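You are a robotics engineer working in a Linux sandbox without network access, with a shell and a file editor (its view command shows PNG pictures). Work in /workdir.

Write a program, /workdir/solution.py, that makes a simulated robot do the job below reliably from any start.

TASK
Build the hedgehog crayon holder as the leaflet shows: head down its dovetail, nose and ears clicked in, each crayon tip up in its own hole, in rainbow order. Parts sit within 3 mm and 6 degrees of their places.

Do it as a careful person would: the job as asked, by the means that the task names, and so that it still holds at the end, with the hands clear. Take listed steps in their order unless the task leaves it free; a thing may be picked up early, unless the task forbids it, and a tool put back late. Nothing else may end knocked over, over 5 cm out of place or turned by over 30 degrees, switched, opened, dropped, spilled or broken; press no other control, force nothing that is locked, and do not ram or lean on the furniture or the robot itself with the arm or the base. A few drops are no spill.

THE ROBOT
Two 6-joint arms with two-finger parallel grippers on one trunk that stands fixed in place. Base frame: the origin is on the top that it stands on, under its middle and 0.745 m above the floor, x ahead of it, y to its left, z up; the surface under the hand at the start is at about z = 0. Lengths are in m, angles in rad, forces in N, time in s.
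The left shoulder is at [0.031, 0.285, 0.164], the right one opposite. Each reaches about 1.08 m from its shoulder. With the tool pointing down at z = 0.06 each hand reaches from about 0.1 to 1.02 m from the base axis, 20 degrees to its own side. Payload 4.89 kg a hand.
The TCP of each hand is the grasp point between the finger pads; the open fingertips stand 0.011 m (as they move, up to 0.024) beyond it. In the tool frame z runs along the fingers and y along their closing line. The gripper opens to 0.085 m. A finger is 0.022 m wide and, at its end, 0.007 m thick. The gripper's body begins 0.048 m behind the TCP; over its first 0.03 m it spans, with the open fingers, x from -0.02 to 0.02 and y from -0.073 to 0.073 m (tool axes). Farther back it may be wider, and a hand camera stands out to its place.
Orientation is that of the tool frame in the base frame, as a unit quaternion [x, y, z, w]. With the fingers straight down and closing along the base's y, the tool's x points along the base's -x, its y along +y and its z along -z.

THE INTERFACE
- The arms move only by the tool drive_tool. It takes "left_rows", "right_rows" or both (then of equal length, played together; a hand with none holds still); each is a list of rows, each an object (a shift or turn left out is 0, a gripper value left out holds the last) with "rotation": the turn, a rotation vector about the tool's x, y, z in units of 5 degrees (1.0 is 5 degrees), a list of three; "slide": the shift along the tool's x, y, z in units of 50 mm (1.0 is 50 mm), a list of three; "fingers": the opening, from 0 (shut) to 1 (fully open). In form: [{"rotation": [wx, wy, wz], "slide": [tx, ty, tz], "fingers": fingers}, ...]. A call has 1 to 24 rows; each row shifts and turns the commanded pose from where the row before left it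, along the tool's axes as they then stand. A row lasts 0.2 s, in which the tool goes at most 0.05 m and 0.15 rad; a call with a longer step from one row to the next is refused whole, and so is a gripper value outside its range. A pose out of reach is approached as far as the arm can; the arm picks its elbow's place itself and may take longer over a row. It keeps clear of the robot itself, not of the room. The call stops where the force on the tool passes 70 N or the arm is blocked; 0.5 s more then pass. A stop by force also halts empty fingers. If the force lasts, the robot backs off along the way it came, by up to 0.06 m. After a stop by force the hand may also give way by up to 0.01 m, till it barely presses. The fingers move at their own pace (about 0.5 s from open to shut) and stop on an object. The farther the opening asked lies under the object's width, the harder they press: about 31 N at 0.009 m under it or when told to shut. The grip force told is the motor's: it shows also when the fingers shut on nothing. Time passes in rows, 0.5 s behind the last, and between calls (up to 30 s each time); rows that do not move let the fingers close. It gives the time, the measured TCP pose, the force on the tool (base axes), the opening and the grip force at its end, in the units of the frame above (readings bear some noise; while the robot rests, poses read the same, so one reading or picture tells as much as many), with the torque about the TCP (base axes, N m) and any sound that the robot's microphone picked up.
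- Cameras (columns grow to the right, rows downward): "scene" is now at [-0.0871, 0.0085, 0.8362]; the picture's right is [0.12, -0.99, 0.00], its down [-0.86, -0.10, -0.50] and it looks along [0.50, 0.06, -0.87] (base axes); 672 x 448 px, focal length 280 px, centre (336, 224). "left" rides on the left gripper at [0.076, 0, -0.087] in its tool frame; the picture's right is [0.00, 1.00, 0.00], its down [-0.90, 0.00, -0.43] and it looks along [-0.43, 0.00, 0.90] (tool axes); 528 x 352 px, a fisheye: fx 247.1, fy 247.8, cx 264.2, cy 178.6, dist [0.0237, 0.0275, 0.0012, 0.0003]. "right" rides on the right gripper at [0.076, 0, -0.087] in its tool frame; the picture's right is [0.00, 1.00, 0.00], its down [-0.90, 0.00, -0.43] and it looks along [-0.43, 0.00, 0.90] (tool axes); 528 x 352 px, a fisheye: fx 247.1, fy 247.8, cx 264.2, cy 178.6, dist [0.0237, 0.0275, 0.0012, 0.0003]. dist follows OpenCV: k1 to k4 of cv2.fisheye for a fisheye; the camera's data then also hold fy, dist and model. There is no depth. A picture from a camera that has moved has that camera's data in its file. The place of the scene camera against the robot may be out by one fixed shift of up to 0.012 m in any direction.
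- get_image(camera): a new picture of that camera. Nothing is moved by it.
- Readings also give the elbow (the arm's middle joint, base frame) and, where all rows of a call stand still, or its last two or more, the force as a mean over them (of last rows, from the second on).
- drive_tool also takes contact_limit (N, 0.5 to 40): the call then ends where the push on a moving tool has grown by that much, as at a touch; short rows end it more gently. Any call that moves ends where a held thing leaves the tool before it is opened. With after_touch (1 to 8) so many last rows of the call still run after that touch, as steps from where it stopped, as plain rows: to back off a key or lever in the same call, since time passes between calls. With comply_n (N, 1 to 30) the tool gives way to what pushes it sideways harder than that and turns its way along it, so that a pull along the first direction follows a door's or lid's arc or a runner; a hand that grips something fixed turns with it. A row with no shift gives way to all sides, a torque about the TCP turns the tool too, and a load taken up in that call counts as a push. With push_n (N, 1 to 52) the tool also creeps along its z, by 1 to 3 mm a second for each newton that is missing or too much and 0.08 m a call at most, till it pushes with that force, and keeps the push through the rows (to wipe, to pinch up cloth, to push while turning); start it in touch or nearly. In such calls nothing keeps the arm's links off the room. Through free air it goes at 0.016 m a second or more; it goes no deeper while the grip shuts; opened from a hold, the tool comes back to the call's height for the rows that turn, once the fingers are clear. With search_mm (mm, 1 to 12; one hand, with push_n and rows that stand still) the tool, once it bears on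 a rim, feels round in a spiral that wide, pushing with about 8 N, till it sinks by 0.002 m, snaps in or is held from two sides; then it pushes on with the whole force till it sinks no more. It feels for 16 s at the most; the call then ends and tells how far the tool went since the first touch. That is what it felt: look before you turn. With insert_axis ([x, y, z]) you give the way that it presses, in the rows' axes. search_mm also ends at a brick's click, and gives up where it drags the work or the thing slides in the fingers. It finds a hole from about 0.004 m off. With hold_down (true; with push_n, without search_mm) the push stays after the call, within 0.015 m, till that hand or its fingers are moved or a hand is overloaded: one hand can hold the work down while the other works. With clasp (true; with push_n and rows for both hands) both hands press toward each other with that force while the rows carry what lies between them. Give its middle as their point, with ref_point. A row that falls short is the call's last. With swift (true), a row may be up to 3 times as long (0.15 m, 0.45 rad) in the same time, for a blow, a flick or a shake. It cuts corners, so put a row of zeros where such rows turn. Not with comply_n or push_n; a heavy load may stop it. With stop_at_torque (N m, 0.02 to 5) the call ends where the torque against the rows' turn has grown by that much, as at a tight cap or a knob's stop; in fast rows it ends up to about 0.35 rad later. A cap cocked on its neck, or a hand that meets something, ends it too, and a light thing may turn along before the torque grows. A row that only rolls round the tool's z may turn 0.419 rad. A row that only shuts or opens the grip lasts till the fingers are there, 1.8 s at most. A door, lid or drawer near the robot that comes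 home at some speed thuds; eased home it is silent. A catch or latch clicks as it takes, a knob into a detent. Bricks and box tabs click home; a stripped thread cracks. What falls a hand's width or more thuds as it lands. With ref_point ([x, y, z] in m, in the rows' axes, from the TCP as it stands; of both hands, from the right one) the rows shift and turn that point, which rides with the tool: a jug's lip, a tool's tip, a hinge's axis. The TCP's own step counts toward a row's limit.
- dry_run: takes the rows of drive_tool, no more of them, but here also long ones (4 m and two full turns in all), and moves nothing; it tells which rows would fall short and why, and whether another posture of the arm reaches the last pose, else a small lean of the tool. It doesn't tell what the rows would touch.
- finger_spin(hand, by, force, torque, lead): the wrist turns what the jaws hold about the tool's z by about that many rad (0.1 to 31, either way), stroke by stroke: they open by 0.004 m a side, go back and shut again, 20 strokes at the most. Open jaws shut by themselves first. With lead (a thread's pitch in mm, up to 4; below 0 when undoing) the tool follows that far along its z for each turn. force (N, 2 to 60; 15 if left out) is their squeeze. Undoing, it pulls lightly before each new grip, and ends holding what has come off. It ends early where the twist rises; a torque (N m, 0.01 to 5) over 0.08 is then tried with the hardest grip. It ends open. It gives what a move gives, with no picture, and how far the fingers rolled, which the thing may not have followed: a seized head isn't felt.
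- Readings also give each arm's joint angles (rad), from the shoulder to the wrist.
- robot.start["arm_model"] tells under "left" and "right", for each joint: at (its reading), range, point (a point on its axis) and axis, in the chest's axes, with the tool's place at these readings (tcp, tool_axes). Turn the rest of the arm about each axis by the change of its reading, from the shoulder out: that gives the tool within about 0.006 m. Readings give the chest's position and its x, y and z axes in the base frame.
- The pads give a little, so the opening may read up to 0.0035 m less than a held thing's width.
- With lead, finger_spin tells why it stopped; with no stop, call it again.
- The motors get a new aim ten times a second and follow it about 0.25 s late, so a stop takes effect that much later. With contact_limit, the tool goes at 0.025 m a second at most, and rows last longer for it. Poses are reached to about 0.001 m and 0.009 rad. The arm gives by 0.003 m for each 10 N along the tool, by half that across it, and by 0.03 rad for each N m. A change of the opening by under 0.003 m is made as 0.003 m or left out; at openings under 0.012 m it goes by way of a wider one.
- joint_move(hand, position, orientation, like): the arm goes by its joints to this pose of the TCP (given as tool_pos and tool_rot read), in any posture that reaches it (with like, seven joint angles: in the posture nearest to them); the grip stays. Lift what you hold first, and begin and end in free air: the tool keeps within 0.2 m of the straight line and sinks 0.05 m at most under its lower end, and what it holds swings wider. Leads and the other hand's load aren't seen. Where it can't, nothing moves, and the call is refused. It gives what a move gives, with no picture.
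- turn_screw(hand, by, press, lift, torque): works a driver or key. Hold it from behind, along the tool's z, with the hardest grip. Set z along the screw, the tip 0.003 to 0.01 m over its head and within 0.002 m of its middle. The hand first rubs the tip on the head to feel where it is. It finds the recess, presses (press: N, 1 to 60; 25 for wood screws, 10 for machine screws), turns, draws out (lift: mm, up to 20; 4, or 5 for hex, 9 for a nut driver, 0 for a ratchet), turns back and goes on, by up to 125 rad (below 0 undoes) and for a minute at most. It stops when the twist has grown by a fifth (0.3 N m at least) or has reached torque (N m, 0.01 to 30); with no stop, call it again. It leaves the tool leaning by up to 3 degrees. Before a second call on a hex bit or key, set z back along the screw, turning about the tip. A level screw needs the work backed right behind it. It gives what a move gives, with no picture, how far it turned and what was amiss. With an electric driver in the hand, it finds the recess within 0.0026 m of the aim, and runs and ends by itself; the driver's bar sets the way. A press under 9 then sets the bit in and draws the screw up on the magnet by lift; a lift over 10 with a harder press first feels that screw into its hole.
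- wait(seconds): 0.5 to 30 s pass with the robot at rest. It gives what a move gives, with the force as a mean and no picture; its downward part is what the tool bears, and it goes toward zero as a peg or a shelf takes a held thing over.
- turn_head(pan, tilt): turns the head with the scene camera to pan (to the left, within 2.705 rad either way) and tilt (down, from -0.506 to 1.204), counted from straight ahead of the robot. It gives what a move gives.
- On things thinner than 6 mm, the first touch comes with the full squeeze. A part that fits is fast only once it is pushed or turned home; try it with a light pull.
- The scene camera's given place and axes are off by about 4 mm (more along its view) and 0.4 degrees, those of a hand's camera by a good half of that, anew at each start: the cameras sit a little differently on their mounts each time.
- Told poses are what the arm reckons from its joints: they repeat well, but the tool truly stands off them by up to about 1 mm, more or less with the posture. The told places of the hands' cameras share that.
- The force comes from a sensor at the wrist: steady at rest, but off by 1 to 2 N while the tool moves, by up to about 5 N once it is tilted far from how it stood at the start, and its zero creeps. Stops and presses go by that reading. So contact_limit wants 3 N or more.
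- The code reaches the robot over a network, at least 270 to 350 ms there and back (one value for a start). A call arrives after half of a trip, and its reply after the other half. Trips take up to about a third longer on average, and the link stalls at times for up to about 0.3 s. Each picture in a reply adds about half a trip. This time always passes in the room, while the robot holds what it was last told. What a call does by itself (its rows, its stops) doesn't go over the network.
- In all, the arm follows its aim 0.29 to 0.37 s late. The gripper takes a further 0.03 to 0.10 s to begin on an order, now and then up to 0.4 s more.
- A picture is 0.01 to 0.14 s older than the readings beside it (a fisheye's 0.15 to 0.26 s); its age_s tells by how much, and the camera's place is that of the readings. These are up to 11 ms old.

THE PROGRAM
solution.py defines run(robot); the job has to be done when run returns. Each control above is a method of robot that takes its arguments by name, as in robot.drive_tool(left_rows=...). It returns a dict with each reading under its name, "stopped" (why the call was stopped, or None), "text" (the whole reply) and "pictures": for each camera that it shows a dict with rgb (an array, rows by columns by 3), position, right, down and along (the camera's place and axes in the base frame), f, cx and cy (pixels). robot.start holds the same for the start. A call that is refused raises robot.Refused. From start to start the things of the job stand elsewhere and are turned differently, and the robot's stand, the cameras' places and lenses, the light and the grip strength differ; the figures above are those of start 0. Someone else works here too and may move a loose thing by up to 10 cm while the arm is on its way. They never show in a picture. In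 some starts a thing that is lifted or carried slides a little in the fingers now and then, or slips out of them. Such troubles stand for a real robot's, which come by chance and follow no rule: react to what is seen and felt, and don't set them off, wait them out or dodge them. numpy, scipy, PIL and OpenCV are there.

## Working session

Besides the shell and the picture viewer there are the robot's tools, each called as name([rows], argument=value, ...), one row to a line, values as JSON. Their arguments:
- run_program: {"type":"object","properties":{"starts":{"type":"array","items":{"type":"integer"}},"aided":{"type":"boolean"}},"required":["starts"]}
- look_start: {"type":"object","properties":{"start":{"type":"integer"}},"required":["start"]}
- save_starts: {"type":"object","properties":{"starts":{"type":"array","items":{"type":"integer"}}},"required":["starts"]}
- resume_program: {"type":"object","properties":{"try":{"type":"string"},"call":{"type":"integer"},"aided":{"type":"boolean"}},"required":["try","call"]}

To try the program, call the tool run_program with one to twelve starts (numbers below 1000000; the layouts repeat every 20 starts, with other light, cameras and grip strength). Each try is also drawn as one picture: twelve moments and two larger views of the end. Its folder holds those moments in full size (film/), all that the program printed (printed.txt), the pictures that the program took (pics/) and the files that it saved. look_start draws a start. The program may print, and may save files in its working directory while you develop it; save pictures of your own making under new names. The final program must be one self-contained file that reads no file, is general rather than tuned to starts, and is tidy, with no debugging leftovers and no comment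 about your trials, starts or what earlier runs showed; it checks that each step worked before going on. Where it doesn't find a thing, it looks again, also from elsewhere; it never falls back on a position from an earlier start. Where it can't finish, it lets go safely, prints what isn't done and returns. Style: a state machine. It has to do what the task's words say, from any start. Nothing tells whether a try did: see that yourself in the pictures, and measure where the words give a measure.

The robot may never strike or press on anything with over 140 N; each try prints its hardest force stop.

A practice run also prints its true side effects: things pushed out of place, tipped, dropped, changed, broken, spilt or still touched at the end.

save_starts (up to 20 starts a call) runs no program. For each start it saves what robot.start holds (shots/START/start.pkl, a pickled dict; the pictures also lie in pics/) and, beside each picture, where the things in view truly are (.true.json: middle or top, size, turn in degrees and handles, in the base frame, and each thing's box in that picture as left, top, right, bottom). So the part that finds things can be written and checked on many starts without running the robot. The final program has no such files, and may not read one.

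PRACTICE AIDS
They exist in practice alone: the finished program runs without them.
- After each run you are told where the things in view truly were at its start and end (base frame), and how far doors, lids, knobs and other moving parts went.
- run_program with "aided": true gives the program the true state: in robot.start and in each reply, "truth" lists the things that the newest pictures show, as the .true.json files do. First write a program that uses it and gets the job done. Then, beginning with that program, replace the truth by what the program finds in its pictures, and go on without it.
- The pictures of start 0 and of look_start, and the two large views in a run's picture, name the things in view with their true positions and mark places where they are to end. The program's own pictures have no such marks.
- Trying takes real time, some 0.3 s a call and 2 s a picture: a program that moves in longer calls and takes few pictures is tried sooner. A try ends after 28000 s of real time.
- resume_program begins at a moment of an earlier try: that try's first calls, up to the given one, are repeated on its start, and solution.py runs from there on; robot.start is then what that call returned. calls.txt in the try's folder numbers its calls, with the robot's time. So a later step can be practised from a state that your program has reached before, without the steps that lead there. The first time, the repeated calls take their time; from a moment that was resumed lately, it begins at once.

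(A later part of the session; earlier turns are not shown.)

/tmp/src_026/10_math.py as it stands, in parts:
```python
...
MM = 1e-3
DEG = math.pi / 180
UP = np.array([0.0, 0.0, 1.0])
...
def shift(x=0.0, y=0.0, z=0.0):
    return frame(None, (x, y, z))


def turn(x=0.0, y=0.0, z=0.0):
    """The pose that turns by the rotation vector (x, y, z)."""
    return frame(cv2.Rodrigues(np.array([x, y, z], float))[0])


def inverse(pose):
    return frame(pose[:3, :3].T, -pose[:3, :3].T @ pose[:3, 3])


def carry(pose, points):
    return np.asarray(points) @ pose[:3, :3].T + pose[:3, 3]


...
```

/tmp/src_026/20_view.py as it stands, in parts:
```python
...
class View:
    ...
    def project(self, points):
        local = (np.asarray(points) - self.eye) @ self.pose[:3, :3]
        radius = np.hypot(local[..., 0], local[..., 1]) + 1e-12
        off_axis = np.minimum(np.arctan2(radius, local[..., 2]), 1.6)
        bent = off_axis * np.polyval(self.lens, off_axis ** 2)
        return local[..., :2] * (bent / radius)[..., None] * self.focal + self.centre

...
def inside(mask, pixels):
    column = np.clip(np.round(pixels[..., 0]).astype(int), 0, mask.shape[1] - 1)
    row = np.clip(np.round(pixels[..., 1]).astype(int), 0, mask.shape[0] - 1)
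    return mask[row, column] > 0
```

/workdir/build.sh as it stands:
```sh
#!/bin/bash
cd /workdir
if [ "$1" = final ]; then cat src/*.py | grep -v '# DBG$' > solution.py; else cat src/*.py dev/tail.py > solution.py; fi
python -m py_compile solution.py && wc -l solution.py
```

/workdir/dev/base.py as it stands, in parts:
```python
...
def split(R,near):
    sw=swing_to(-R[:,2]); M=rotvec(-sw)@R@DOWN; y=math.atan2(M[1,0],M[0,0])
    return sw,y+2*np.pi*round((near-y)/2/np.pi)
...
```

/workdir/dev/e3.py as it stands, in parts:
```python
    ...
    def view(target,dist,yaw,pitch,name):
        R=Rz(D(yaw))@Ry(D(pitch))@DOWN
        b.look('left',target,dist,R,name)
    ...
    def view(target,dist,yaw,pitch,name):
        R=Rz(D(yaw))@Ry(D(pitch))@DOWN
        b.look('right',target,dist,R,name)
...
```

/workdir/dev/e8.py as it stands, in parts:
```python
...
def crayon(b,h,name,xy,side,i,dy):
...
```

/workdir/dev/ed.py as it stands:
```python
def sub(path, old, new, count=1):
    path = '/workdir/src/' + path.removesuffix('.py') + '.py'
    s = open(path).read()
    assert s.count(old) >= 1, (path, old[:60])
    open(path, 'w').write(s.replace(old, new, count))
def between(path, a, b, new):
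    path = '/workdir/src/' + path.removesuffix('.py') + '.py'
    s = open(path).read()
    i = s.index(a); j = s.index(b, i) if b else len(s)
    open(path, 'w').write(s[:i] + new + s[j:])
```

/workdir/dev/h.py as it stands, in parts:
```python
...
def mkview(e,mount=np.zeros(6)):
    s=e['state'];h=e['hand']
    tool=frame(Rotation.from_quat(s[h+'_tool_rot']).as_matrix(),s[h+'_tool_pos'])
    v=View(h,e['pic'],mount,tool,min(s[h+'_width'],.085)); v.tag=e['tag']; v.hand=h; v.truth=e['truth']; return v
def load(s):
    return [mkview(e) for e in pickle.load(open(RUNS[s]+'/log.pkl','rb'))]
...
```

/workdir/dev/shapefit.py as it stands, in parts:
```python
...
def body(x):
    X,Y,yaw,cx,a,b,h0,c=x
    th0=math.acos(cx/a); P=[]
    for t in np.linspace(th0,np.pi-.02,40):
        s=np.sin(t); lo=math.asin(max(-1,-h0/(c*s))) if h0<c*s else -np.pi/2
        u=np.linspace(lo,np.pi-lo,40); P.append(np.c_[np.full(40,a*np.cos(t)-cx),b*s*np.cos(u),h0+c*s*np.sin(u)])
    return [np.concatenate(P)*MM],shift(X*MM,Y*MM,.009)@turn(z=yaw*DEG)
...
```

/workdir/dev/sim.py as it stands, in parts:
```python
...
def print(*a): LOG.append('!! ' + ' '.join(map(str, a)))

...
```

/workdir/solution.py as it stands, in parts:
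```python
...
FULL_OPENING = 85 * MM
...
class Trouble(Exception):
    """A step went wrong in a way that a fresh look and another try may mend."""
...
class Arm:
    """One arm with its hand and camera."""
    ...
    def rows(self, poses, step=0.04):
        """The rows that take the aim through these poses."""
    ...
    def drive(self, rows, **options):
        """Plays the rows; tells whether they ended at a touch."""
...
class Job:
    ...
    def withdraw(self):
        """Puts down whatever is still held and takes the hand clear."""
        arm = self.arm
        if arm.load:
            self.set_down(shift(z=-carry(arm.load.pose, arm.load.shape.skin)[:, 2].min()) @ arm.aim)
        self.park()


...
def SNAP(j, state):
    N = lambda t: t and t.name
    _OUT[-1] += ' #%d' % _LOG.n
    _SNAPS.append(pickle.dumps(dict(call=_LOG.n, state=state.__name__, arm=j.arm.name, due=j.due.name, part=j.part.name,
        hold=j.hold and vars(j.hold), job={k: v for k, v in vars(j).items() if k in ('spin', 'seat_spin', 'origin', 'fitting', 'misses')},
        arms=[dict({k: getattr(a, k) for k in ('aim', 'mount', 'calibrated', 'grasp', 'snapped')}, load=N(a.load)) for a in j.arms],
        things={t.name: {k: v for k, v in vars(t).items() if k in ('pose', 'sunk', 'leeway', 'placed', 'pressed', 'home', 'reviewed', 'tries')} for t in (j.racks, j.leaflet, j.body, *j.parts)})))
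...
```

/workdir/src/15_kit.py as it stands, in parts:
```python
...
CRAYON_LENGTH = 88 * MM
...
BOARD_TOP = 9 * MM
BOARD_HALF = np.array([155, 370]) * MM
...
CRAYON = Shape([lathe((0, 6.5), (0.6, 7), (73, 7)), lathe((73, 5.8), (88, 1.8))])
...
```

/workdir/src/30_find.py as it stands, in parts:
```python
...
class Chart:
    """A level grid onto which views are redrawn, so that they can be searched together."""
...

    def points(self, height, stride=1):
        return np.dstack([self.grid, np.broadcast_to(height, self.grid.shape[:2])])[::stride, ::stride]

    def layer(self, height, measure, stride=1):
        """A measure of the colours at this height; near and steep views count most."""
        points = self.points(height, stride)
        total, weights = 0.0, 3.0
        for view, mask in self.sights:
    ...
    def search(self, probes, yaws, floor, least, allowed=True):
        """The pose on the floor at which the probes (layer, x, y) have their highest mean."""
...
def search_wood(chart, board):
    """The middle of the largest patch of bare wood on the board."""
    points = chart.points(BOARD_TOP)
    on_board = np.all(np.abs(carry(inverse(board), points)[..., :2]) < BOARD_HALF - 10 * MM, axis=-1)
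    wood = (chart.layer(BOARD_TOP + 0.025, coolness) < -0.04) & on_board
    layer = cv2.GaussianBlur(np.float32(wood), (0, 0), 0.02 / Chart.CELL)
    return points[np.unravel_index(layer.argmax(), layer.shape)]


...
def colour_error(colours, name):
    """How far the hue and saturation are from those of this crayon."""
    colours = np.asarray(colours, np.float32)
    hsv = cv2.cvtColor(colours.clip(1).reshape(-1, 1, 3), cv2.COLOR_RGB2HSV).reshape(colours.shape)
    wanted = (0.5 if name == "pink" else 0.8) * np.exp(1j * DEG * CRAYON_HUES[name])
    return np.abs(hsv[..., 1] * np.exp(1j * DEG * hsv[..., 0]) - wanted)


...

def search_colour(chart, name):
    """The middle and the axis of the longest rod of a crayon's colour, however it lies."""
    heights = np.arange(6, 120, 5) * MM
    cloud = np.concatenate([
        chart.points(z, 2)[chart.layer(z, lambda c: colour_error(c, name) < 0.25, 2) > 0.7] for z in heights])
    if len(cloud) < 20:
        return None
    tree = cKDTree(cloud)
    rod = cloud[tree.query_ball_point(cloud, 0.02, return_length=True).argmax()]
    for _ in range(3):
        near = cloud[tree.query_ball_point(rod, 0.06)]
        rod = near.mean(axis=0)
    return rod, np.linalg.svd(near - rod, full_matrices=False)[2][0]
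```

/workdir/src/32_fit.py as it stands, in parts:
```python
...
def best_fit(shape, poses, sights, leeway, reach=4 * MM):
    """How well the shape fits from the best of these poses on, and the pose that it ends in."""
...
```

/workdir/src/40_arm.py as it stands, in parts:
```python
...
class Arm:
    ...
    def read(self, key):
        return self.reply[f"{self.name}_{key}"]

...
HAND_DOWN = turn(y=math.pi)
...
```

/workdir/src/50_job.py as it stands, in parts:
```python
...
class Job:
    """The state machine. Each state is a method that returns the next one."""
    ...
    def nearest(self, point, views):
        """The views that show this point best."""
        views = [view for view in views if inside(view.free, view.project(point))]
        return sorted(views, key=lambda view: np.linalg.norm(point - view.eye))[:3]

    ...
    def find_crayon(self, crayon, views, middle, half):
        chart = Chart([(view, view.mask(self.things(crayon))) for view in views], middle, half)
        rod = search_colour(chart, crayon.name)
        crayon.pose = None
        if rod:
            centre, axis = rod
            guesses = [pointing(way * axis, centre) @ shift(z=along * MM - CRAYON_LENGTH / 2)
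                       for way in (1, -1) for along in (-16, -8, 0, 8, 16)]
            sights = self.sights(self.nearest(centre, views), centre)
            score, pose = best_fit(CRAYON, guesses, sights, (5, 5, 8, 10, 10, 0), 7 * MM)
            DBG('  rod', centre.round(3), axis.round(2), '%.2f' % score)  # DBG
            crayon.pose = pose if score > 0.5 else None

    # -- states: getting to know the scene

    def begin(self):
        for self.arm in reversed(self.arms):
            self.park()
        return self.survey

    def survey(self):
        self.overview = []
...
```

View /workdir/v/a.png

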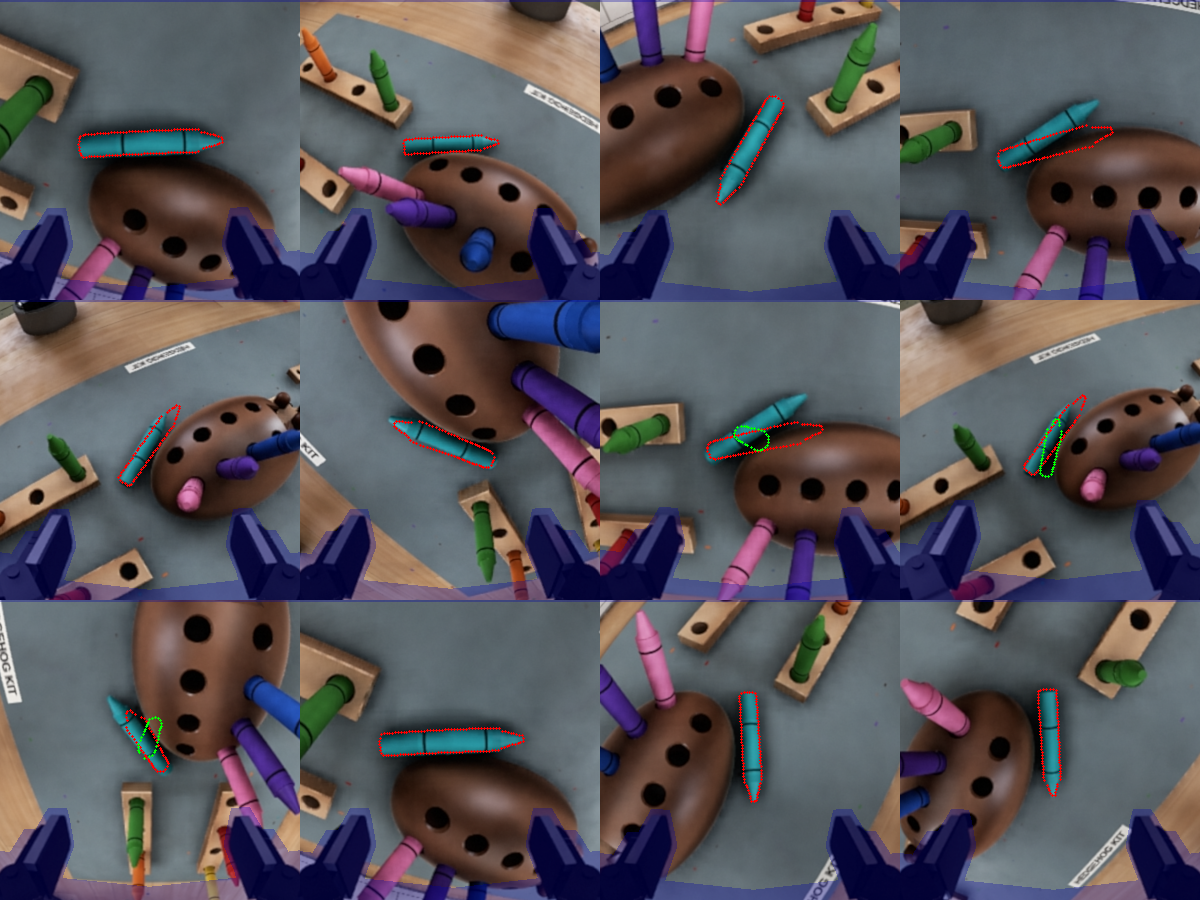

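```bash
cd /workdir && cat dev/ed.py && cp -r src /tmp/src_029 && cat > /tmp/e.py <<'EOF'
exec(open('/workdir/dev/ed.py').read())
s = open('/workdir/src/30_find.py').read()
i = s.index('def search_colour(')
s = s[:i] + '''def search_colour(chart, name):
    """For each slope, the pose of a rod from the floor up that most views show in a crayon's colour."""
    sights = [(view, mask * (colour_error(view.image, name) < 0.25)) for view, mask in chart.sights]
    near = Chart(sights, chart.peak(sum(chart.votes(z, sights) ** 2 for z in (0.012, 0.035, 0.06))), 0.1)
    lengths, poses = np.linspace(0.004, 0.084, 9), []
    for slope, height in ((0, 0.012), (0, 0.03), *((slope * DEG, 0.014) for slope in range(15, 91, 15))):
        probes = [(near.votes(height + s * math.sin(slope), sights), s * math.cos(slope), 0) for s in lengths]
        pose = near.search(probes, np.arange(0, 360, 6) * DEG, height, 0.7)
        if pose is not None:
            poses.append(pose @ turn(y=math.pi / 2 - slope))
    return poses
'''
open('/workdir/src/30_find.py', 'w').write(s)
sub('30_find', '''    def points(self, height, stride=1):
        return np.dstack([self.grid, np.broadcast_to(height, self.grid.shape[:2])])[::stride, ::stride]

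    def layer(self, height, measure, stride=1):
        """A measure of the colours at this height; near and steep views count most."""
        points = self.points(height, stride)
''', '''    def points(self, height):
        return np.dstack([self.grid, np.broadcast_to(height, self.grid.shape[:2])])

    def votes(self, height, sights):
        """In how many of the sights' masks each cell lies at this height."""
        points = self.points(height)
        return np.float32(sum(inside(mask, view.project(points)) for view, mask in sights))

    def peak(self, layer):
        """The middle of the layer's largest patch."""
        layer = cv2.GaussianBlur(np.float32(layer), (0, 0), 0.02 / self.CELL)
        return self.grid[np.unravel_index(layer.argmax(), layer.shape)]

    def layer(self, height, measure):
        """A measure of the colours at this height; near and steep views count most."""
        points = self.points(height)
''')
sub('30_find', '''    points = chart.points(BOARD_TOP)
    on_board = np.all(np.abs(carry(inverse(board), points)[..., :2]) < BOARD_HALF - 10 * MM, axis=-1)
    wood = (chart.layer(BOARD_TOP + 0.025, coolness) < -0.04) & on_board
    layer = cv2.GaussianBlur(np.float32(wood), (0, 0), 0.02 / Chart.CELL)
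    return points[np.unravel_index(layer.argmax(), layer.shape)]
''', '''    local = carry(inverse(board), chart.points(BOARD_TOP))
    on_board = np.all(np.abs(local[..., :2]) < BOARD_HALF - 10 * MM, axis=-1)
    return np.r_[chart.peak((chart.layer(BOARD_TOP + 0.025, coolness) < -0.04) & on_board), BOARD_TOP]
''')
between('50_job', '        rod = search_colour(chart, crayon.name)\n', '    # -- states: getting to know', '''        rods = search_colour(chart, crayon.name)
        crayon.pose = None
        if rods:
            centre = carry(rods[0], CRAYON.middle)
            guesses = [rod @ way @ shift(z=along * MM) for rod in rods
                       for way in (turn(), shift(z=CRAYON_LENGTH) @ HAND_DOWN) for along in (-6, 0, 6)]
            sights = self.sights(self.nearest(centre, views), centre)
            score, pose = best_fit(CRAYON, guesses, sights, (5, 5, 8, 10, 10, 0), 6 * MM)
            DBG('  rod', centre.round(3), pose[:3, 2].round(2), '%.2f' % score)  # DBG
            crayon.pose = pose if score > 0.5 else None

''')
EOF
python /tmp/e.py && sed -n '/def find_crayon/,/def begin/p' src/50_job.py
cat > dev/o17.py <<'EOF'
exec(open('/workdir/dev/h.py').read())
class Fake: start = pickle.load(open('/workdir/shots/0/start.pkl','rb'))
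DBG = lambda *a, **k: OUT.append(' '.join(map(str, a)))
import re
def cases(run):
    pics = []; st = None
    for l in open('runs/%s/dbg.txt' % run):
        w = l.split()
        if l.startswith('--'): pics = []; st = w[1]; name = w[2]
        elif l.startswith('   pic'): pics.append(int(w[1]))
        elif l.startswith('  rod') and pics: yield run, name, st, list(pics)
def one(c):
    global OUT; OUT = []
    run, name, st, idx = c; L = pickle.load(open('runs/%s/log.pkl' % run, 'rb'))
    j = Job(Fake); D = dict(L[idx[0]]['things'])
    for t in (j.racks, j.leaflet, j.body, *j.parts): t.pose = D.get(t.name)
    views = [mkview(L[i], L[i]['mount']) for i in idx]; p = [p for p in j.crayons if p.name == name][0]
    T = [t for i in idx for t in L[i]['truth'] if t['name'].startswith(name)][-1]; t = time.process_time()
    j.find_crayon(p, views, *((np.array(T['centre']) + (.01, -.01, 0), 0.06) if st == 'inspect' else j.AREA))
    return '%s %s %s %s %s err %s tilt %s  %.1fs' % (run, name, st, idx[0], OUT, p.pose is not None and ((carry(p.pose, .044 * UP) - T['centre']) / MM).round(1), T['tilt'], time.process_time() - t)
from multiprocessing import Pool
with Pool(2) as p:
    for l in p.imap(one, [c for r in sys.argv[1:] for c in cases(r)]): print(l, flush=True)
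EOF
python dev/o17.py 029_start44
```

```text
def sub(path, old, new, count=1):
    path = '/workdir/src/' + path.removesuffix('.py') + '.py'
    s = open(path).read()
    assert s.count(old) >= 1, (path, old[:60])
    open(path, 'w').write(s.replace(old, new, count))
def between(path, a, b, new):
    path = '/workdir/src/' + path.removesuffix('.py') + '.py'
    s = open(path).read()
    i = s.index(a); j = s.index(b, i) if b else len(s)
    open(path, 'w').write(s[:i] + new + s[j:])
    def find_crayon(self, crayon, views, middle, half):
        chart = Chart([(view, view.mask(self.things(crayon))) for view in views], middle, half)
        rods = search_colour(chart, crayon.name)
        crayon.pose = None
        if rods:
            centre = carry(rods[0], CRAYON.middle)
            guesses = [rod @ way @ shift(z=along * MM) for rod in rods
                       for way in (turn(), shift(z=CRAYON_LENGTH) @ HAND_DOWN) for along in (-6, 0, 6)]
            sights = self.sights(self.nearest(centre, views), centre)
            score, pose = best_fit(CRAYON, guesses, sights, (5, 5, 8, 10, 10, 0), 6 * MM)
            DBG('  rod', centre.round(3), pose[:3, 2].round(2), '%.2f' % score)  # DBG
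            crayon.pose = pose if score > 0.5 else None

    # -- states: getting to know the scene

    def begin(self):
029_start44 teal survey 57 ['  rod [0.32 0.02 0.01] [-0.55  0.83  0.  ] 0.79'] err [ 0.1  0.3 -0.2] tilt 90  4.0s
029_start44 teal inspect 65 ['  rod [0.31 0.01 0.01] [-0.55  0.83  0.01] 0.81'] err [ 0.9 -0.2  0.9] tilt 90  3.7s
029_start44 teal survey 68 ['  rod [0.32 0.01 0.01] [-0.55  0.84  0.02] 0.74'] err [-0.1  0.6  0.8] tilt 90  3.9s
029_start44 teal inspect 76 ['  rod [0.31 0.01 0.01] [-0.55  0.83  0.01] 0.81'] err [-0.3  0.1 -0.1] tilt 90  3.3s
029_start44 teal survey 79 ['  rod [0.31 0.01 0.01] [-0.55  0.84  0.03] 0.76'] err [0.  0.3 0.3] tilt 90  4.1s
029_start44 teal inspect 87 ['  rod [0.31 0.01 0.01] [-0.55  0.83  0.01] 0.86'] err [ 0.7 -0.1  0.7] tilt 90  3.5s
029_start44 teal survey 90 ['  rod [0.32 0.02 0.01] [-0.55  0.84  0.01] 0.80'] err [ 0.5  0.3 -0. ] tilt 90  4.2s
029_start44 teal survey 90 ['  rod [0.31 0.01 0.01] [-0.55  0.83  0.01] 0.84'] err [ 0.9 -0.1 -0.3] tilt 90  6.8s
029_start44 teal inspect 112 ['  rod [0.31 0.01 0.01] [-0.55  0.83 -0.  ] 0.87'] err [0.8 0.1 0.6] tilt 90  4.0s
029_start44 teal survey 115 ['  rod [0.32 0.01 0.01] [-0.55  0.84  0.  ] 0.77'] err [0.3 0.7 0.5] tilt 90  4.3s
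029_start44 teal survey 115 ['  rod [0.31 0.01 0.01] [-0.55  0.83  0.02] 0.83'] err [ 0.9  0.1 -0.4] tilt 90  6.8s
029_start44 teal inspect 137 ['  rod [0.31 0.02 0.01] [-0.55  0.84  0.  ] 0.86'] err [0.5 0.2 1.1] tilt 90  4.1s
029_start44 teal survey 140 ['  rod [0.32 0.01 0.01] [-0.55  0.83 -0.  ] 0.78'] err [-0.1  0.8  0.1] tilt 90  4.2s
029_start44 teal survey 140 ['  rod [0.32 0.01 0.01] [-0.55  0.83  0.04] 0.85'] err [ 0.7 -0.1 -0.3] tilt 90  6.9s
029_start44 teal inspect 162 ['  rod [0.31 0.01 0.01] [-0.55  0.83  0.  ] 0.86'] err [0.5 0.2 1. ] tilt 90  4.1s
029_start44 teal survey 165 ['  rod [0.32 0.01 0.01] [-0.55  0.84 -0.01] 0.78'] err [-0.1  0.6 -0.1] tilt 90  4.4s
029_start44 teal survey 165 ['  rod [0.31 0.01 0.01] [-0.55  0.83  0.03] 0.84'] err [ 0.5  0.  -0.3] tilt 90  6.7s
029_start44 teal inspect 187 ['  rod [0.31 0.02 0.01] [-0.55  0.83  0.  ] 0.82'] err [ 0.7 -0.1  1.2] tilt 90  4.0s
029_start44 teal survey 190 ['  rod [0.31 0.01 0.01] [-0.55  0.84  0.02] 0.76'] err [-0.2  0.7  0.1] tilt 90  4.2s
029_start44 teal survey 190 ['  rod [0.32 0.01 0.01] [-0.54  0.84 -0.04] 0.79'] err [-1.4  2.5  0.6] tilt 90  6.7s
029_start44 teal survey 212 ['  rod [0.31 0.01 0.01] [-0.54  0.84  0.04] 0.75'] err [-0.2  0.7  0.7] tilt 90  4.1s
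029_start44 teal survey 212 ['  rod [0.32 0.01 0.01] [-0.53  0.84 -0.06] 0.78'] err [-1.2  2.4  0.4] tilt 90  6.5s
029_start44 teal survey 234 ['  rod [0.31 0.01 0.01] [-0.55  0.83  0.01] 0.80'] err [0.2 0.6 0.4] tilt 90  4.2s
029_start44 teal survey 234 ['  rod [0.31 0.01 0.01] [-0.56  0.83  0.04] 0.84'] err [ 1.  -0.2 -0.6] tilt 90  6.7s
029_start44 teal inspect 256 ['  rod [0.31 0.01 0.01] [-0.55  0.83  0.  ] 0.86'] err [ 0.7 -0.2  0.9] tilt 90  3.7s
029_start44 teal survey 259 ['  rod [0.31 0.01 0.01] [-0.55  0.84  0.01] 0.78'] err [0.2 0.7 0.5] tilt 90  3.9s
029_start44 teal survey 259 ['  rod [0.32 0.01 0.01] [-0.55  0.83  0.01] 0.84'] err [ 0.7  0.2 -0.2] tilt 90  6.7s
029_start44 teal inspect 281 ['  rod [0.31 0.01 0.01] [-0.55  0.83  0.01] 0.79'] err [ 0.8 -0.3  1. ] tilt 90  3.6s
```

```bash
cd /workdir && for f in $(grep -l "left the tool" runs/0[12]*/dbg.txt); do echo "$f: $(grep -B6 -m1 'left the tool' $f | grep -E '^--|left the tool' | tail -2 | cut -c1-60 | tr '\n' '|')"; done
cat > dev/m_drop.py <<'EOF'

# ---- test mode: lets go of each part once in mid-carry
import random
_rng = random.Random(); _DROPS = {}
_P = dict(head=0.8, peg=0.7, crayon=0.45)
_travel = Arm.travel
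def _travel2(self, *a, **k):
    self.travelling = True
    try: return _travel(self, *a, **k)
    finally: self.travelling = False
Arm.travel = _travel2
_glide = Arm.glide
def _glide2(self, rows):
    p = self.load
    if not _DROPS: _rng.seed(float(_JOB.body.pose[0, 3]) if _JOB.body.pose is not None else 0)
    if p and getattr(self, 'travelling', 0) and p.name not in _DROPS and len(rows) > 3:
        _DROPS[p.name] = _rng.random() < _P[type(p).__name__.lower()]
        if _DROPS[p.name]:
            i = _rng.randrange(min(len(rows), 24)); rows = rows[:i + 2]; rows[i]['fingers'] = min(1, (self.width + 0.012) / FULL_OPENING)
            self.load = None; self.drive(rows + [{}]); self.aim = self.pose
            DBG('DROP', p.name, (self.pose @ self.grasp)[:3, 3].round(3))
            raise Trouble('test drop')
    _glide(self, rows)
Arm.glide = _glide2
_choose = Job.choose
_run = Job.run
def _run2(self):
    self.TRIES = 7; self.skipped = []
    state = self.begin
    while True:
        while state and self.due.tries < self.TRIES:
            DBG('--', state.__name__, self.part.name, self.arm.name, round(self.arm.reply['time']))
            SNAP(self, state)
            try: state = state()
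            except (Trouble, self.robot.Refused) as trouble:
                print(f"{self.part.name}: {trouble}"); self.due.tries += 1; state = self.recover
        if not state: break
        DBG('GAVE UP', self.due.name); self.skipped += [self.due] + (self.pegs if self.due is self.head else [])
        if self.arm.load: self.withdraw()
        self.due.tries = 0; state = self.survey
        rest = [p for p in self.parts if not p.home and p not in self.skipped]
        if not rest: break
        self.due = self.part = rest[0]
    self.withdraw()
    print("Not done: " + ", ".join(p.name for p in self.parts if not p.home))
Job.run = _run2
def choose(self):
    todo = [p for p in self.parts if not p.home and p not in self.skipped]
    if not todo: return None if self.skipped else self.review
    parts = self.parts; self.parts = [p for p in parts if p not in self.skipped]
    try: return _choose(self)
    finally: self.parts = parts
Job.choose = choose
EOF
./build.sh && cat dev/m_drop.py >> solution.py && python -m py_compile solution.py
```

```text
runs/015_start0/dbg.txt: -- line_up nose left 1424|   >> 601 stopped in row 7 (left hand): the held thing left |
runs/025_start27/dbg.txt: -- line_up head left 168 #77|   >> 79 stopped in row 6 (left hand): the held thing left t|
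runs/025_start33/dbg.txt: -- take nose left 376 #198|   >> 202 stopped in row 4 (left hand): the held thing left |
runs/025_start35/dbg.txt: -- set_aside left ear left 439 #218|   >> 221 stopped in row 18 (left hand): the held thing left|
runs/026_start27/dbg.txt: -- line_up left ear left 345 #161|   >> 163 stopped in row 15 (left hand): the held thing left|
runs/026_start31/dbg.txt: -- take left ear left 521 #253|   >> 257 stopped in row 4 (left hand): the held thing left |
runs/026_start36/dbg.txt: -- line_up right ear left 550 #266|   >> 268 stopped in row 8 (left hand): the held thing left |
runs/027_start1/dbg.txt: -- take right ear left 156 #75|   >> 78 stopped in row 14 (left hand): the held thing left |
runs/029_start44/dbg.txt: -- line_up teal right 633 #296|   >> 298 stopped in row 18 (right hand): the held thing lef|
1789 solution.py
```

run_program(starts=[60,61,62,63,64,65,66,67,68,69], aided=true)

```text
start 60: the program ran to its end; ended at 4364 s after 1954 calls; force stops 1, the hardest at 70 N; side effects: none; picture: runs/030_start60/film.png
truly, at the start (base frame, m): hedgehog head middle [0.389, 0.122, 0.029], turned 57.0 degrees; red jumbo crayon middle [0.41, -0.202, 0.053], turned -90.0 degrees; orange jumbo crayon middle [0.31, -0.248, 0.053], turned -90.0 degrees; yellow jumbo crayon middle [0.41, -0.294, 0.053], turned -90.0 degrees; green jumbo crayon middle [0.31, -0.156, 0.053], turned -90.0 degrees; teal jumbo crayon middle [0.31, -0.294, 0.053], turned -90.0 degrees; blue jumbo crayon middle [0.41, -0.248, 0.053], turned -90.0 degrees; purple jumbo crayon middle [0.31, -0.202, 0.053], turned -90.0 degrees; pink jumbo crayon middle [0.41, -0.156, 0.053], turned -90.0 degrees; hedgehog nose middle [0.305, 0.341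, 0.016], turned 93.0 degrees; hedgehog ear middle [0.313, 0.114, 0.016], turned 139.0 degrees; hedgehog ear middle [0.48, 0.18, 0.016], turned -58.0 degrees; hedgehog leaflet middle [0.638, 0.0, 0.133], turned -89.0 degrees
truly, at the end (base frame, m): hedgehog head middle [0.364, 0.069, 0.029], turned -90.0 degrees; red jumbo crayon middle [0.339, 0.014, 0.083], turned -155.0 degrees; orange jumbo crayon middle [-0.029, -0.164, 0.007], turned 12.0 degrees; yellow jumbo crayon middle [0.34, -0.054, 0.08], turned -31.0 degrees; green jumbo crayon middle [0.343, -0.085, 0.068], turned -152.0 degrees; teal jumbo crayon middle [0.39, 0.014, 0.083], turned -88.0 degrees; blue jumbo crayon middle [0.39, -0.02, 0.085], turned 32.0 degrees; purple jumbo crayon middle [0.389, -0.053, 0.08], turned -92.0 degrees; pink jumbo crayon middle [0.386, -0.085, 0.068], turned -60.0 degrees; hedgehog nose middle [0.398, 0.227, 0.017], turned 145.0 degrees; hedgehog ear middle [0.378, 0.052, 0.052], turned 57.0 degrees; hedgehog ear middle [0.351, 0.052, 0.052], turned 137.0 degrees
Not done: nose, orange 19 troubles

start 61: the program ran to its end; ended at 1489 s after 647 calls; force stops 0; side effects: none; picture: runs/030_start61/film.png
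truly, at the start (base frame, m): hedgehog head middle [0.324, 0.201, 0.029], turned -40.0 degrees; red jumbo crayon middle [0.36, -0.202, 0.053], turned -90.0 degrees; orange jumbo crayon middle [0.26, -0.248, 0.053], turned -90.0 degrees; yellow jumbo crayon middle [0.36, -0.294, 0.053], turned -90.0 degrees; green jumbo crayon middle [0.26, -0.156, 0.053], turned -90.0 degrees; teal jumbo crayon middle [0.26, -0.294, 0.053], turned -90.0 degrees; blue jumbo crayon middle [0.36, -0.248, 0.053], turned -90.0 degrees; purple jumbo crayon middle [0.26, -0.202, 0.053], turned -90.0 degrees; pink jumbo crayon middle [0.36, -0.156, 0.053], turned -90.0 degrees; hedgehog nose middle [0.255, 0.28, 0.016], turned -171.0 degrees; hedgehog ear middle [0.447, 0.001, 0.016], turned -110.0 degrees; hedgehog ear middle [0.325, 0.113, 0.016], turned -155.0 degrees; hedgehog leaflet middle [0.585, 0.0, 0.133], turned -90.0 degrees; hedgehog body middle [0.315, -0.029, 0.038], turned -90.0 degrees; hedgehog kit board middle [0.295, 0.0, 0.013], turned -90.0 degrees
truly, at the end (base frame, m): hedgehog head middle [0.316, 0.073, 0.029], turned -89.0 degrees; red jumbo crayon middle [0.291, 0.018, 0.083], turned -91.0 degrees; orange jumbo crayon middle [0.291, -0.016, 0.085], turned -89.0 degrees; yellow jumbo crayon middle [0.293, -0.049, 0.08], turned -89.0 degrees; green jumbo crayon middle [0.296, -0.081, 0.068], turned -86.0 degrees; teal jumbo crayon middle [0.342, 0.018, 0.083], turned -1.0 degrees; blue jumbo crayon middle [0.343, -0.016, 0.085], turned -89.0 degrees; purple jumbo crayon middle [0.341, -0.049, 0.08], turned -91.0 degrees; pink jumbo crayon middle [0.339, -0.081, 0.068], turned -94.0 degrees; hedgehog nose middle [0.315, 0.1, 0.028], turned 90.0 degrees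; hedgehog ear middle [0.302, 0.055, 0.052], turned 94.0 degrees; hedgehog ear middle [0.329, 0.055, 0.052], turned 116.0 degrees
Not done:  4 troubles

start 62: the program ran to its end; ended at 2294 s after 1081 calls; force stops 0; side effects: none; picture: runs/030_start62/film.png
truly, at the start (base frame, m): hedgehog head middle [0.391, 0.156, 0.029], turned 31.0 degrees; red jumbo crayon middle [0.36, -0.202, 0.053], turned -90.0 degrees; orange jumbo crayon middle [0.26, -0.248, 0.053], turned -90.0 degrees; yellow jumbo crayon middle [0.36, -0.294, 0.053], turned -90.0 degrees; green jumbo crayon middle [0.26, -0.156, 0.053], turned -90.0 degrees; teal jumbo crayon middle [0.26, -0.294, 0.053], turned -90.0 degrees; blue jumbo crayon middle [0.36, -0.248, 0.053], turned -90.0 degrees; purple jumbo crayon middle [0.26, -0.202, 0.053], turned -90.0 degrees; pink jumbo crayon middle [0.36, -0.156, 0.053], turned -90.0 degrees; hedgehog nose middle [0.293, 0.307, 0.016], turned -21.0 degrees; hedgehog ear middle [0.312, 0.129, 0.016], turned -70.0 degrees; hedgehog ear middle [0.306, 0.174, 0.016], turned 14.0 degrees; hedgehog leaflet middle [0.593, 0.015, 0.133], turned -89.0 degrees
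truly, at the end (base frame, m): hedgehog head middle [0.318, 0.072, 0.029], turned -91.0 degrees; red jumbo crayon middle [0.291, 0.018, 0.083], turned -92.0 degrees; orange jumbo crayon middle [0.29, -0.016, 0.085], turned 119.0 degrees; yellow jumbo crayon middle [0.291, -0.049, 0.08], turned -90.0 degrees; green jumbo crayon middle [0.293, -0.081, 0.068], turned -88.0 degrees; teal jumbo crayon middle [0.343, 0.017, 0.083], turned -172.0 degrees; blue jumbo crayon middle [0.342, -0.017, 0.085], turned 60.0 degrees; purple jumbo crayon middle [0.34, -0.051, 0.08], turned -93.0 degrees; pink jumbo crayon middle [0.336, -0.082, 0.068], turned -96.0 degrees; hedgehog nose middle [0.319, 0.1, 0.028], turned 88.0 degrees; hedgehog ear middle [0.304, 0.055, 0.052], turned 117.0 degrees; hedgehog ear middle [0.331, 0.054, 0.052], turned 59.0 degrees
Not done:  11 troubles

start 63: the program ran to its end; ended at 5039 s after 2321 calls; force stops 0; side effects: none; picture: runs/030_start63/film.png
truly, at the start (base frame, m): hedgehog head middle [0.397, 0.249, 0.029], turned 168.0 degrees; red jumbo crayon middle [0.36, -0.152, 0.053], turned -90.0 degrees; orange jumbo crayon middle [0.26, -0.198, 0.053], turned -90.0 degrees; yellow jumbo crayon middle [0.36, -0.244, 0.053], turned -90.0 degrees; green jumbo crayon middle [0.26, -0.106, 0.053], turned -90.0 degrees; teal jumbo crayon middle [0.26, -0.244, 0.053], turned -90.0 degrees; blue jumbo crayon middle [0.36, -0.198, 0.053], turned -90.0 degrees; purple jumbo crayon middle [0.26, -0.152, 0.053], turned -90.0 degrees; pink jumbo crayon middle [0.36, -0.106, 0.053], turned -90.0 degrees; hedgehog nose middle [0.308, 0.28, 0.016], turned 13.0 degrees; hedgehog ear middle [0.359, 0.154, 0.016],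 turned 160.0 degrees; hedgehog ear middle [0.313, 0.231, 0.016], turned 33.0 degrees; hedgehog leaflet middle [0.594, -0.028, 0.133], turned -89.0 degrees; hedgehog body middle [0.315, 0.021, 0.038], turned -90.0 degrees; hedgehog kit board middle [0.295, 0.05, 0.013], turned -90.0 degrees
truly, at the end (base frame, m): hedgehog head middle [0.317, 0.121, 0.029], turned -90.0 degrees; red jumbo crayon middle [0.291, 0.066, 0.083], turned -30.0 degrees; orange jumbo crayon middle [0.065, 0.031, 0.007], turned 163.0 degrees; yellow jumbo crayon middle [0.292, -0.001, 0.08], turned 179.0 degrees; green jumbo crayon middle [0.294, -0.032, 0.068], turned 69.0 degrees; teal jumbo crayon middle [0.332, -0.056, 0.016], turned -55.0 degrees; blue jumbo crayon middle [0.342, 0.032, 0.085], turned -116.0 degrees; purple jumbo crayon middle [0.341, -0.001, 0.08], turned -94.0 degrees; pink jumbo crayon middle [0.338, -0.033, 0.068], turned -95.0 degrees; hedgehog nose middle [0.317, 0.149, 0.028], turned 92.0 degrees; hedgehog ear middle [0.303, 0.104, 0.052], turned -32.0 degrees; hedgehog ear middle [0.33, 0.104, 0.052], turned -121.0 degrees
Not done: teal, orange 26 troubles

start 64: the program ran to its end; ended at 3210 s after 1394 calls; force stops 0; side effects: none; picture: runs/030_start64/film.png
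truly, at the start (base frame, m): hedgehog head middle [0.443, 0.204, 0.029], turned 61.0 degrees; red jumbo crayon middle [0.41, -0.102, 0.053], turned -90.0 degrees; orange jumbo crayon middle [0.31, -0.148, 0.053], turned -90.0 degrees; yellow jumbo crayon middle [0.41, -0.194, 0.053], turned -90.0 degrees; green jumbo crayon middle [0.31, -0.056, 0.053], turned -90.0 degrees; teal jumbo crayon middle [0.31, -0.194, 0.053], turned -90.0 degrees; blue jumbo crayon middle [0.41, -0.148, 0.053], turned -90.0 degrees; purple jumbo crayon middle [0.31, -0.102, 0.053], turned -90.0 degrees; pink jumbo crayon middle [0.41, -0.056, 0.053], turned -90.0 degrees; hedgehog nose middle [0.306, 0.402, 0.016], turned -100.0 degrees; hedgehog ear middle [0.474, 0.135, 0.016], turned -21.0 degrees; hedgehog ear middle [0.318, 0.181, 0.016], turned -20.0 degrees; hedgehog leaflet middle [0.644, 0.073, 0.133], turned -90.0 degrees; hedgehog body middle [0.365, 0.072, 0.038], turned -90.0 degrees
truly, at the end (base frame, m): hedgehog head middle [0.364, 0.175, 0.029], turned -91.0 degrees; red jumbo crayon middle [0.338, 0.086, 0.085], turned -56.0 degrees; orange jumbo crayon middle [0.311, -0.13, 0.069], turned -89.0 degrees; yellow jumbo crayon middle [0.34, 0.052, 0.08], turned -89.0 degrees; green jumbo crayon middle [0.342, 0.021, 0.068], turned -86.0 degrees; teal jumbo crayon middle [0.389, 0.12, 0.083], turned -124.0 degrees; blue jumbo crayon middle [0.39, 0.086, 0.085], turned -90.0 degrees; purple jumbo crayon middle [0.388, -0.057, 0.016], turned 180.0 degrees; pink jumbo crayon middle [0.385, 0.021, 0.068], turned -99.0 degrees; hedgehog nose middle [0.365, 0.203, 0.028], turned -87.0 degrees; hedgehog ear middle [0.351, 0.158, 0.052], turned 89.0 degrees; hedgehog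 ear middle [0.378, 0.157, 0.052], turned -131.0 degrees
Not done: purple, red 19 troubles

start 65: the program ran to its end; ended at 1690 s after 733 calls; force stops 0; side effects: none; picture: runs/030_start65/film.png
truly, at the start (base frame, m): hedgehog head middle [0.398, 0.239, 0.029], turned -49.0 degrees; red jumbo crayon middle [0.41, -0.102, 0.053], turned -90.0 degrees; orange jumbo crayon middle [0.31, -0.148, 0.053], turned -90.0 degrees; yellow jumbo crayon middle [0.41, -0.194, 0.053], turned -90.0 degrees; green jumbo crayon middle [0.31, -0.056, 0.053], turned -90.0 degrees; teal jumbo crayon middle [0.31, -0.194, 0.053], turned -90.0 degrees; blue jumbo crayon middle [0.41, -0.148, 0.053], turned -90.0 degrees; purple jumbo crayon middle [0.31, -0.102, 0.053], turned -90.0 degrees; pink jumbo crayon middle [0.41, -0.056, 0.053], turned -90.0 degrees; hedgehog nose middle [0.293, 0.177, 0.016], turned -154.0 degrees; hedgehog ear middle [0.351, 0.317, 0.016], turned 133.0 degrees; hedgehog ear middle [0.487, 0.314, 0.016], turned 97.0 degrees; hedgehog leaflet middle [0.635, 0.128, 0.133], turned -88.0 degrees; hedgehog body middle [0.365, 0.072, 0.038], turned -90.0 degrees; hedgehog kit board middle [0.345, 0.1, 0.013], turned -90.0 degrees
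truly, at the end (base frame, m): hedgehog head middle [0.367, 0.17, 0.029], turned -90.0 degrees; red jumbo crayon middle [0.341, 0.115, 0.083], turned -92.0 degrees; orange jumbo crayon middle [0.34, 0.081, 0.085], turned -91.0 degrees; yellow jumbo crayon middle [0.341, 0.048, 0.08], turned -90.0 degrees; green jumbo crayon middle [0.343, 0.016, 0.068], turned 149.0 degrees; teal jumbo crayon middle [0.392, 0.114, 0.083], turned -91.0 degrees; blue jumbo crayon middle [0.392, 0.08, 0.085], turned -93.0 degrees; purple jumbo crayon middle [0.389, 0.047, 0.08], turned -94.0 degrees; pink jumbo crayon middle [0.386, 0.016, 0.068], turned -101.0 degrees; hedgehog nose middle [0.367, 0.197, 0.028], turned 90.0 degrees; hedgehog ear middle [0.353, 0.153, 0.052], turned 87.0 degrees; hedgehog ear middle [0.38, 0.152, 0.052], turned 59.0 degrees
Not done:  6 troubles

start 66: the program ran to its end; ended at 1916 s after 847 calls; force stops 0; side effects: none; picture: runs/030_start66/film.png
truly, at the start (base frame, m): hedgehog head middle [0.419, 0.191, 0.029], turned 92.0 degrees; red jumbo crayon middle [0.41, -0.202, 0.053], turned -90.0 degrees; orange jumbo crayon middle [0.31, -0.248, 0.053], turned -90.0 degrees; yellow jumbo crayon middle [0.41, -0.294, 0.053], turned -90.0 degrees; green jumbo crayon middle [0.31, -0.156, 0.053], turned -90.0 degrees; teal jumbo crayon middle [0.31, -0.294, 0.053], turned -90.0 degrees; blue jumbo crayon middle [0.41, -0.248, 0.053], turned -90.0 degrees; purple jumbo crayon middle [0.31, -0.202, 0.053], turned -90.0 degrees; pink jumbo crayon middle [0.41, -0.156, 0.053], turned -90.0 degrees; hedgehog nose middle [0.399, 0.272, 0.016], turned 148.0 degrees; hedgehog ear middle [0.409, 0.065, 0.016], turned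 124.0 degrees; hedgehog ear middle [0.478, -0.001, 0.016], turned -54.0 degrees; hedgehog leaflet middle [0.645, 0.087, 0.133], turned -89.0 degrees; hedgehog body middle [0.365, -0.029, 0.038], turned -90.0 degrees; hedgehog kit board middle [0.345, 0.0, 0.013], turned -90.0 degrees
truly, at the end (base frame, m): hedgehog head middle [0.364, 0.073, 0.029], turned -89.0 degrees; red jumbo crayon middle [0.339, 0.018, 0.083], turned 86.0 degrees; orange jumbo crayon middle [0.339, -0.016, 0.085], turned -89.0 degrees; yellow jumbo crayon middle [0.34, -0.049, 0.08], turned -88.0 degrees; green jumbo crayon middle [0.343, -0.081, 0.068], turned -88.0 degrees; teal jumbo crayon middle [0.391, 0.018, 0.083], turned -89.0 degrees; blue jumbo crayon middle [0.391, -0.017, 0.085], turned -89.0 degrees; purple jumbo crayon middle [0.389, -0.05, 0.08], turned -92.0 degrees; pink jumbo crayon middle [0.386, -0.081, 0.068], turned -122.0 degrees; hedgehog nose middle [0.364, 0.101, 0.028], turned 91.0 degrees; hedgehog ear middle [0.351, 0.055, 0.052], turned 140.0 degrees; hedgehog ear middle [0.378, 0.056, 0.052], turned 61.0 degrees
Not done:  8 troubles

start 67: the program ran to its end; ended at 1870 s after 873 calls; force stops 0; side effects: none; picture: runs/030_start67/film.png
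truly, at the start (base frame, m): hedgehog head middle [0.387, 0.179, 0.029], turned 122.0 degrees; red jumbo crayon middle [0.41, -0.202, 0.053], turned -90.0 degrees; orange jumbo crayon middle [0.31, -0.248, 0.053], turned -90.0 degrees; yellow jumbo crayon middle [0.41, -0.294, 0.053], turned -90.0 degrees; green jumbo crayon middle [0.31, -0.156, 0.053], turned -90.0 degrees; teal jumbo crayon middle [0.31, -0.294, 0.053], turned -90.0 degrees; blue jumbo crayon middle [0.41, -0.248, 0.053], turned -90.0 degrees; purple jumbo crayon middle [0.31, -0.202, 0.053], turned -90.0 degrees; pink jumbo crayon middle [0.41, -0.156, 0.053], turned -90.0 degrees; hedgehog nose middle [0.351, 0.335, 0.016], turned -76.0 degrees; hedgehog ear middle [0.464, 0.124, 0.016], turned -36.0 degrees; hedgehog ear middle [0.469, 0.038, 0.016], turned -48.0 degrees; hedgehog leaflet middle [0.645, 0.058, 0.133], turned -90.0 degrees; hedgehog body middle [0.365, -0.028, 0.038], turned -90.0 degrees; hedgehog kit board middle [0.345, 0.0, 0.013], turned -90.0 degrees
truly, at the end (base frame, m): hedgehog head middle [0.367, 0.07, 0.029], turned -90.0 degrees; red jumbo crayon middle [0.341, 0.015, 0.083], turned 1.0 degrees; orange jumbo crayon middle [0.34, -0.019, 0.085], turned -89.0 degrees; yellow jumbo crayon middle [0.342, -0.052, 0.08], turned -89.0 degrees; green jumbo crayon middle [0.344, -0.084, 0.068], turned -88.0 degrees; teal jumbo crayon middle [0.392, 0.015, 0.083], turned -89.0 degrees; blue jumbo crayon middle [0.392, -0.019, 0.085], turned 63.0 degrees; purple jumbo crayon middle [0.39, -0.053, 0.08], turned -93.0 degrees; pink jumbo crayon middle [0.387, -0.084, 0.068], turned -95.0 degrees; hedgehog nose middle [0.367, 0.098, 0.028], turned -62.0 degrees; hedgehog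 ear middle [0.353, 0.052, 0.052], turned 120.0 degrees; hedgehog ear middle [0.38, 0.053, 0.052], turned 118.0 degrees
Not done:  8 troubles

start 68: the program ran to its end; ended at 1517 s after 703 calls; force stops 0; side effects: none; picture: runs/030_start68/film.png
truly, at the start (base frame, m): hedgehog head middle [0.332, 0.25, 0.029], turned 69.0 degrees; red jumbo crayon middle [0.36, -0.102, 0.053], turned -90.0 degrees; orange jumbo crayon middle [0.26, -0.148, 0.053], turned -90.0 degrees; yellow jumbo crayon middle [0.36, -0.194, 0.053], turned -90.0 degrees; green jumbo crayon middle [0.26, -0.056, 0.053], turned -90.0 degrees; teal jumbo crayon middle [0.26, -0.194, 0.053], turned -90.0 degrees; blue jumbo crayon middle [0.36, -0.148, 0.053], turned -90.0 degrees; purple jumbo crayon middle [0.26, -0.102, 0.053], turned -90.0 degrees; pink jumbo crayon middle [0.36, -0.056, 0.053], turned -90.0 degrees; hedgehog nose middle [0.316, 0.335, 0.016], turned -138.0 degrees; hedgehog ear middle [0.398, 0.163, 0.016], turned 52.0 degrees; hedgehog ear middle [0.448, 0.144, 0.016], turned 166.0 degrees; hedgehog leaflet middle [0.592, 0.065, 0.133], turned -91.0 degrees; hedgehog body middle [0.315, 0.072, 0.038], turned -90.0 degrees
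truly, at the end (base frame, m): hedgehog head middle [0.313, 0.17, 0.029], turned -89.0 degrees; red jumbo crayon middle [0.289, 0.114, 0.083], turned 151.0 degrees; orange jumbo crayon middle [0.288, 0.08, 0.085], turned -88.0 degrees; yellow jumbo crayon middle [0.291, 0.047, 0.08], turned -87.0 degrees; green jumbo crayon middle [0.294, 0.015, 0.068], turned -86.0 degrees; teal jumbo crayon middle [0.339, 0.115, 0.083], turned -87.0 degrees; blue jumbo crayon middle [0.34, 0.081, 0.085], turned -146.0 degrees; purple jumbo crayon middle [0.34, 0.048, 0.08], turned -91.0 degrees; pink jumbo crayon middle [0.337, 0.016, 0.068], turned -94.0 degrees; hedgehog nose middle [0.312, 0.197, 0.028], turned 149.0 degrees; hedgehog ear middle [0.299, 0.152, 0.052], turned -91.0 degrees; hedgehog ear middle [0.326, 0.152, 0.052], turned 60.0 degrees
Not done:  5 troubles

start 69: the program ran to its end; ended at 3404 s after 1540 calls; force stops 0; side effects: none; picture: runs/030_start69/film.png
truly, at the start (base frame, m): hedgehog head middle [0.401, 0.141, 0.029], turned -125.0 degrees; red jumbo crayon middle [0.41, -0.202, 0.053], turned -90.0 degrees; orange jumbo crayon middle [0.31, -0.248, 0.053], turned -90.0 degrees; yellow jumbo crayon middle [0.41, -0.294, 0.053], turned -90.0 degrees; green jumbo crayon middle [0.31, -0.156, 0.053], turned -90.0 degrees; teal jumbo crayon middle [0.31, -0.294, 0.053], turned -90.0 degrees; blue jumbo crayon middle [0.41, -0.248, 0.053], turned -90.0 degrees; purple jumbo crayon middle [0.31, -0.202, 0.053], turned -90.0 degrees; pink jumbo crayon middle [0.41, -0.156, 0.053], turned -90.0 degrees; hedgehog nose middle [0.328, 0.314, 0.016], turned 179.0 degrees; hedgehog ear middle [0.448, 0.033, 0.016], turned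 -63.0 degrees; hedgehog ear middle [0.535, 0.082, 0.011], turned -107.0 degrees; hedgehog leaflet middle [0.639, -0.03, 0.133], turned -89.0 degrees; hedgehog body middle [0.365, -0.029, 0.038], turned -90.0 degrees
truly, at the end (base frame, m): hedgehog head middle [0.361, 0.074, 0.029], turned -89.0 degrees; red jumbo crayon middle [0.336, 0.019, 0.083], turned -90.0 degrees; orange jumbo crayon middle [0.336, -0.015, 0.085], turned -88.0 degrees; yellow jumbo crayon middle [0.338, -0.049, 0.08], turned -159.0 degrees; green jumbo crayon middle [0.341, -0.08, 0.068], turned 155.0 degrees; teal jumbo crayon middle [0.387, 0.02, 0.083], turned -87.0 degrees; blue jumbo crayon middle [0.388, -0.014, 0.085], turned 0.0 degrees; purple jumbo crayon middle [0.387, -0.047, 0.08], turned -90.0 degrees; pink jumbo crayon middle [0.385, -0.079, 0.068], turned -86.0 degrees; hedgehog nose middle [0.36, 0.102, 0.028], turned -89.0 degrees; hedgehog ear middle [0.348, 0.057, 0.052], turned 13.0 degrees; hedgehog ear middle [0.375, 0.057, 0.052], turned -90.0 degrees
Not done:  17 troubles
```

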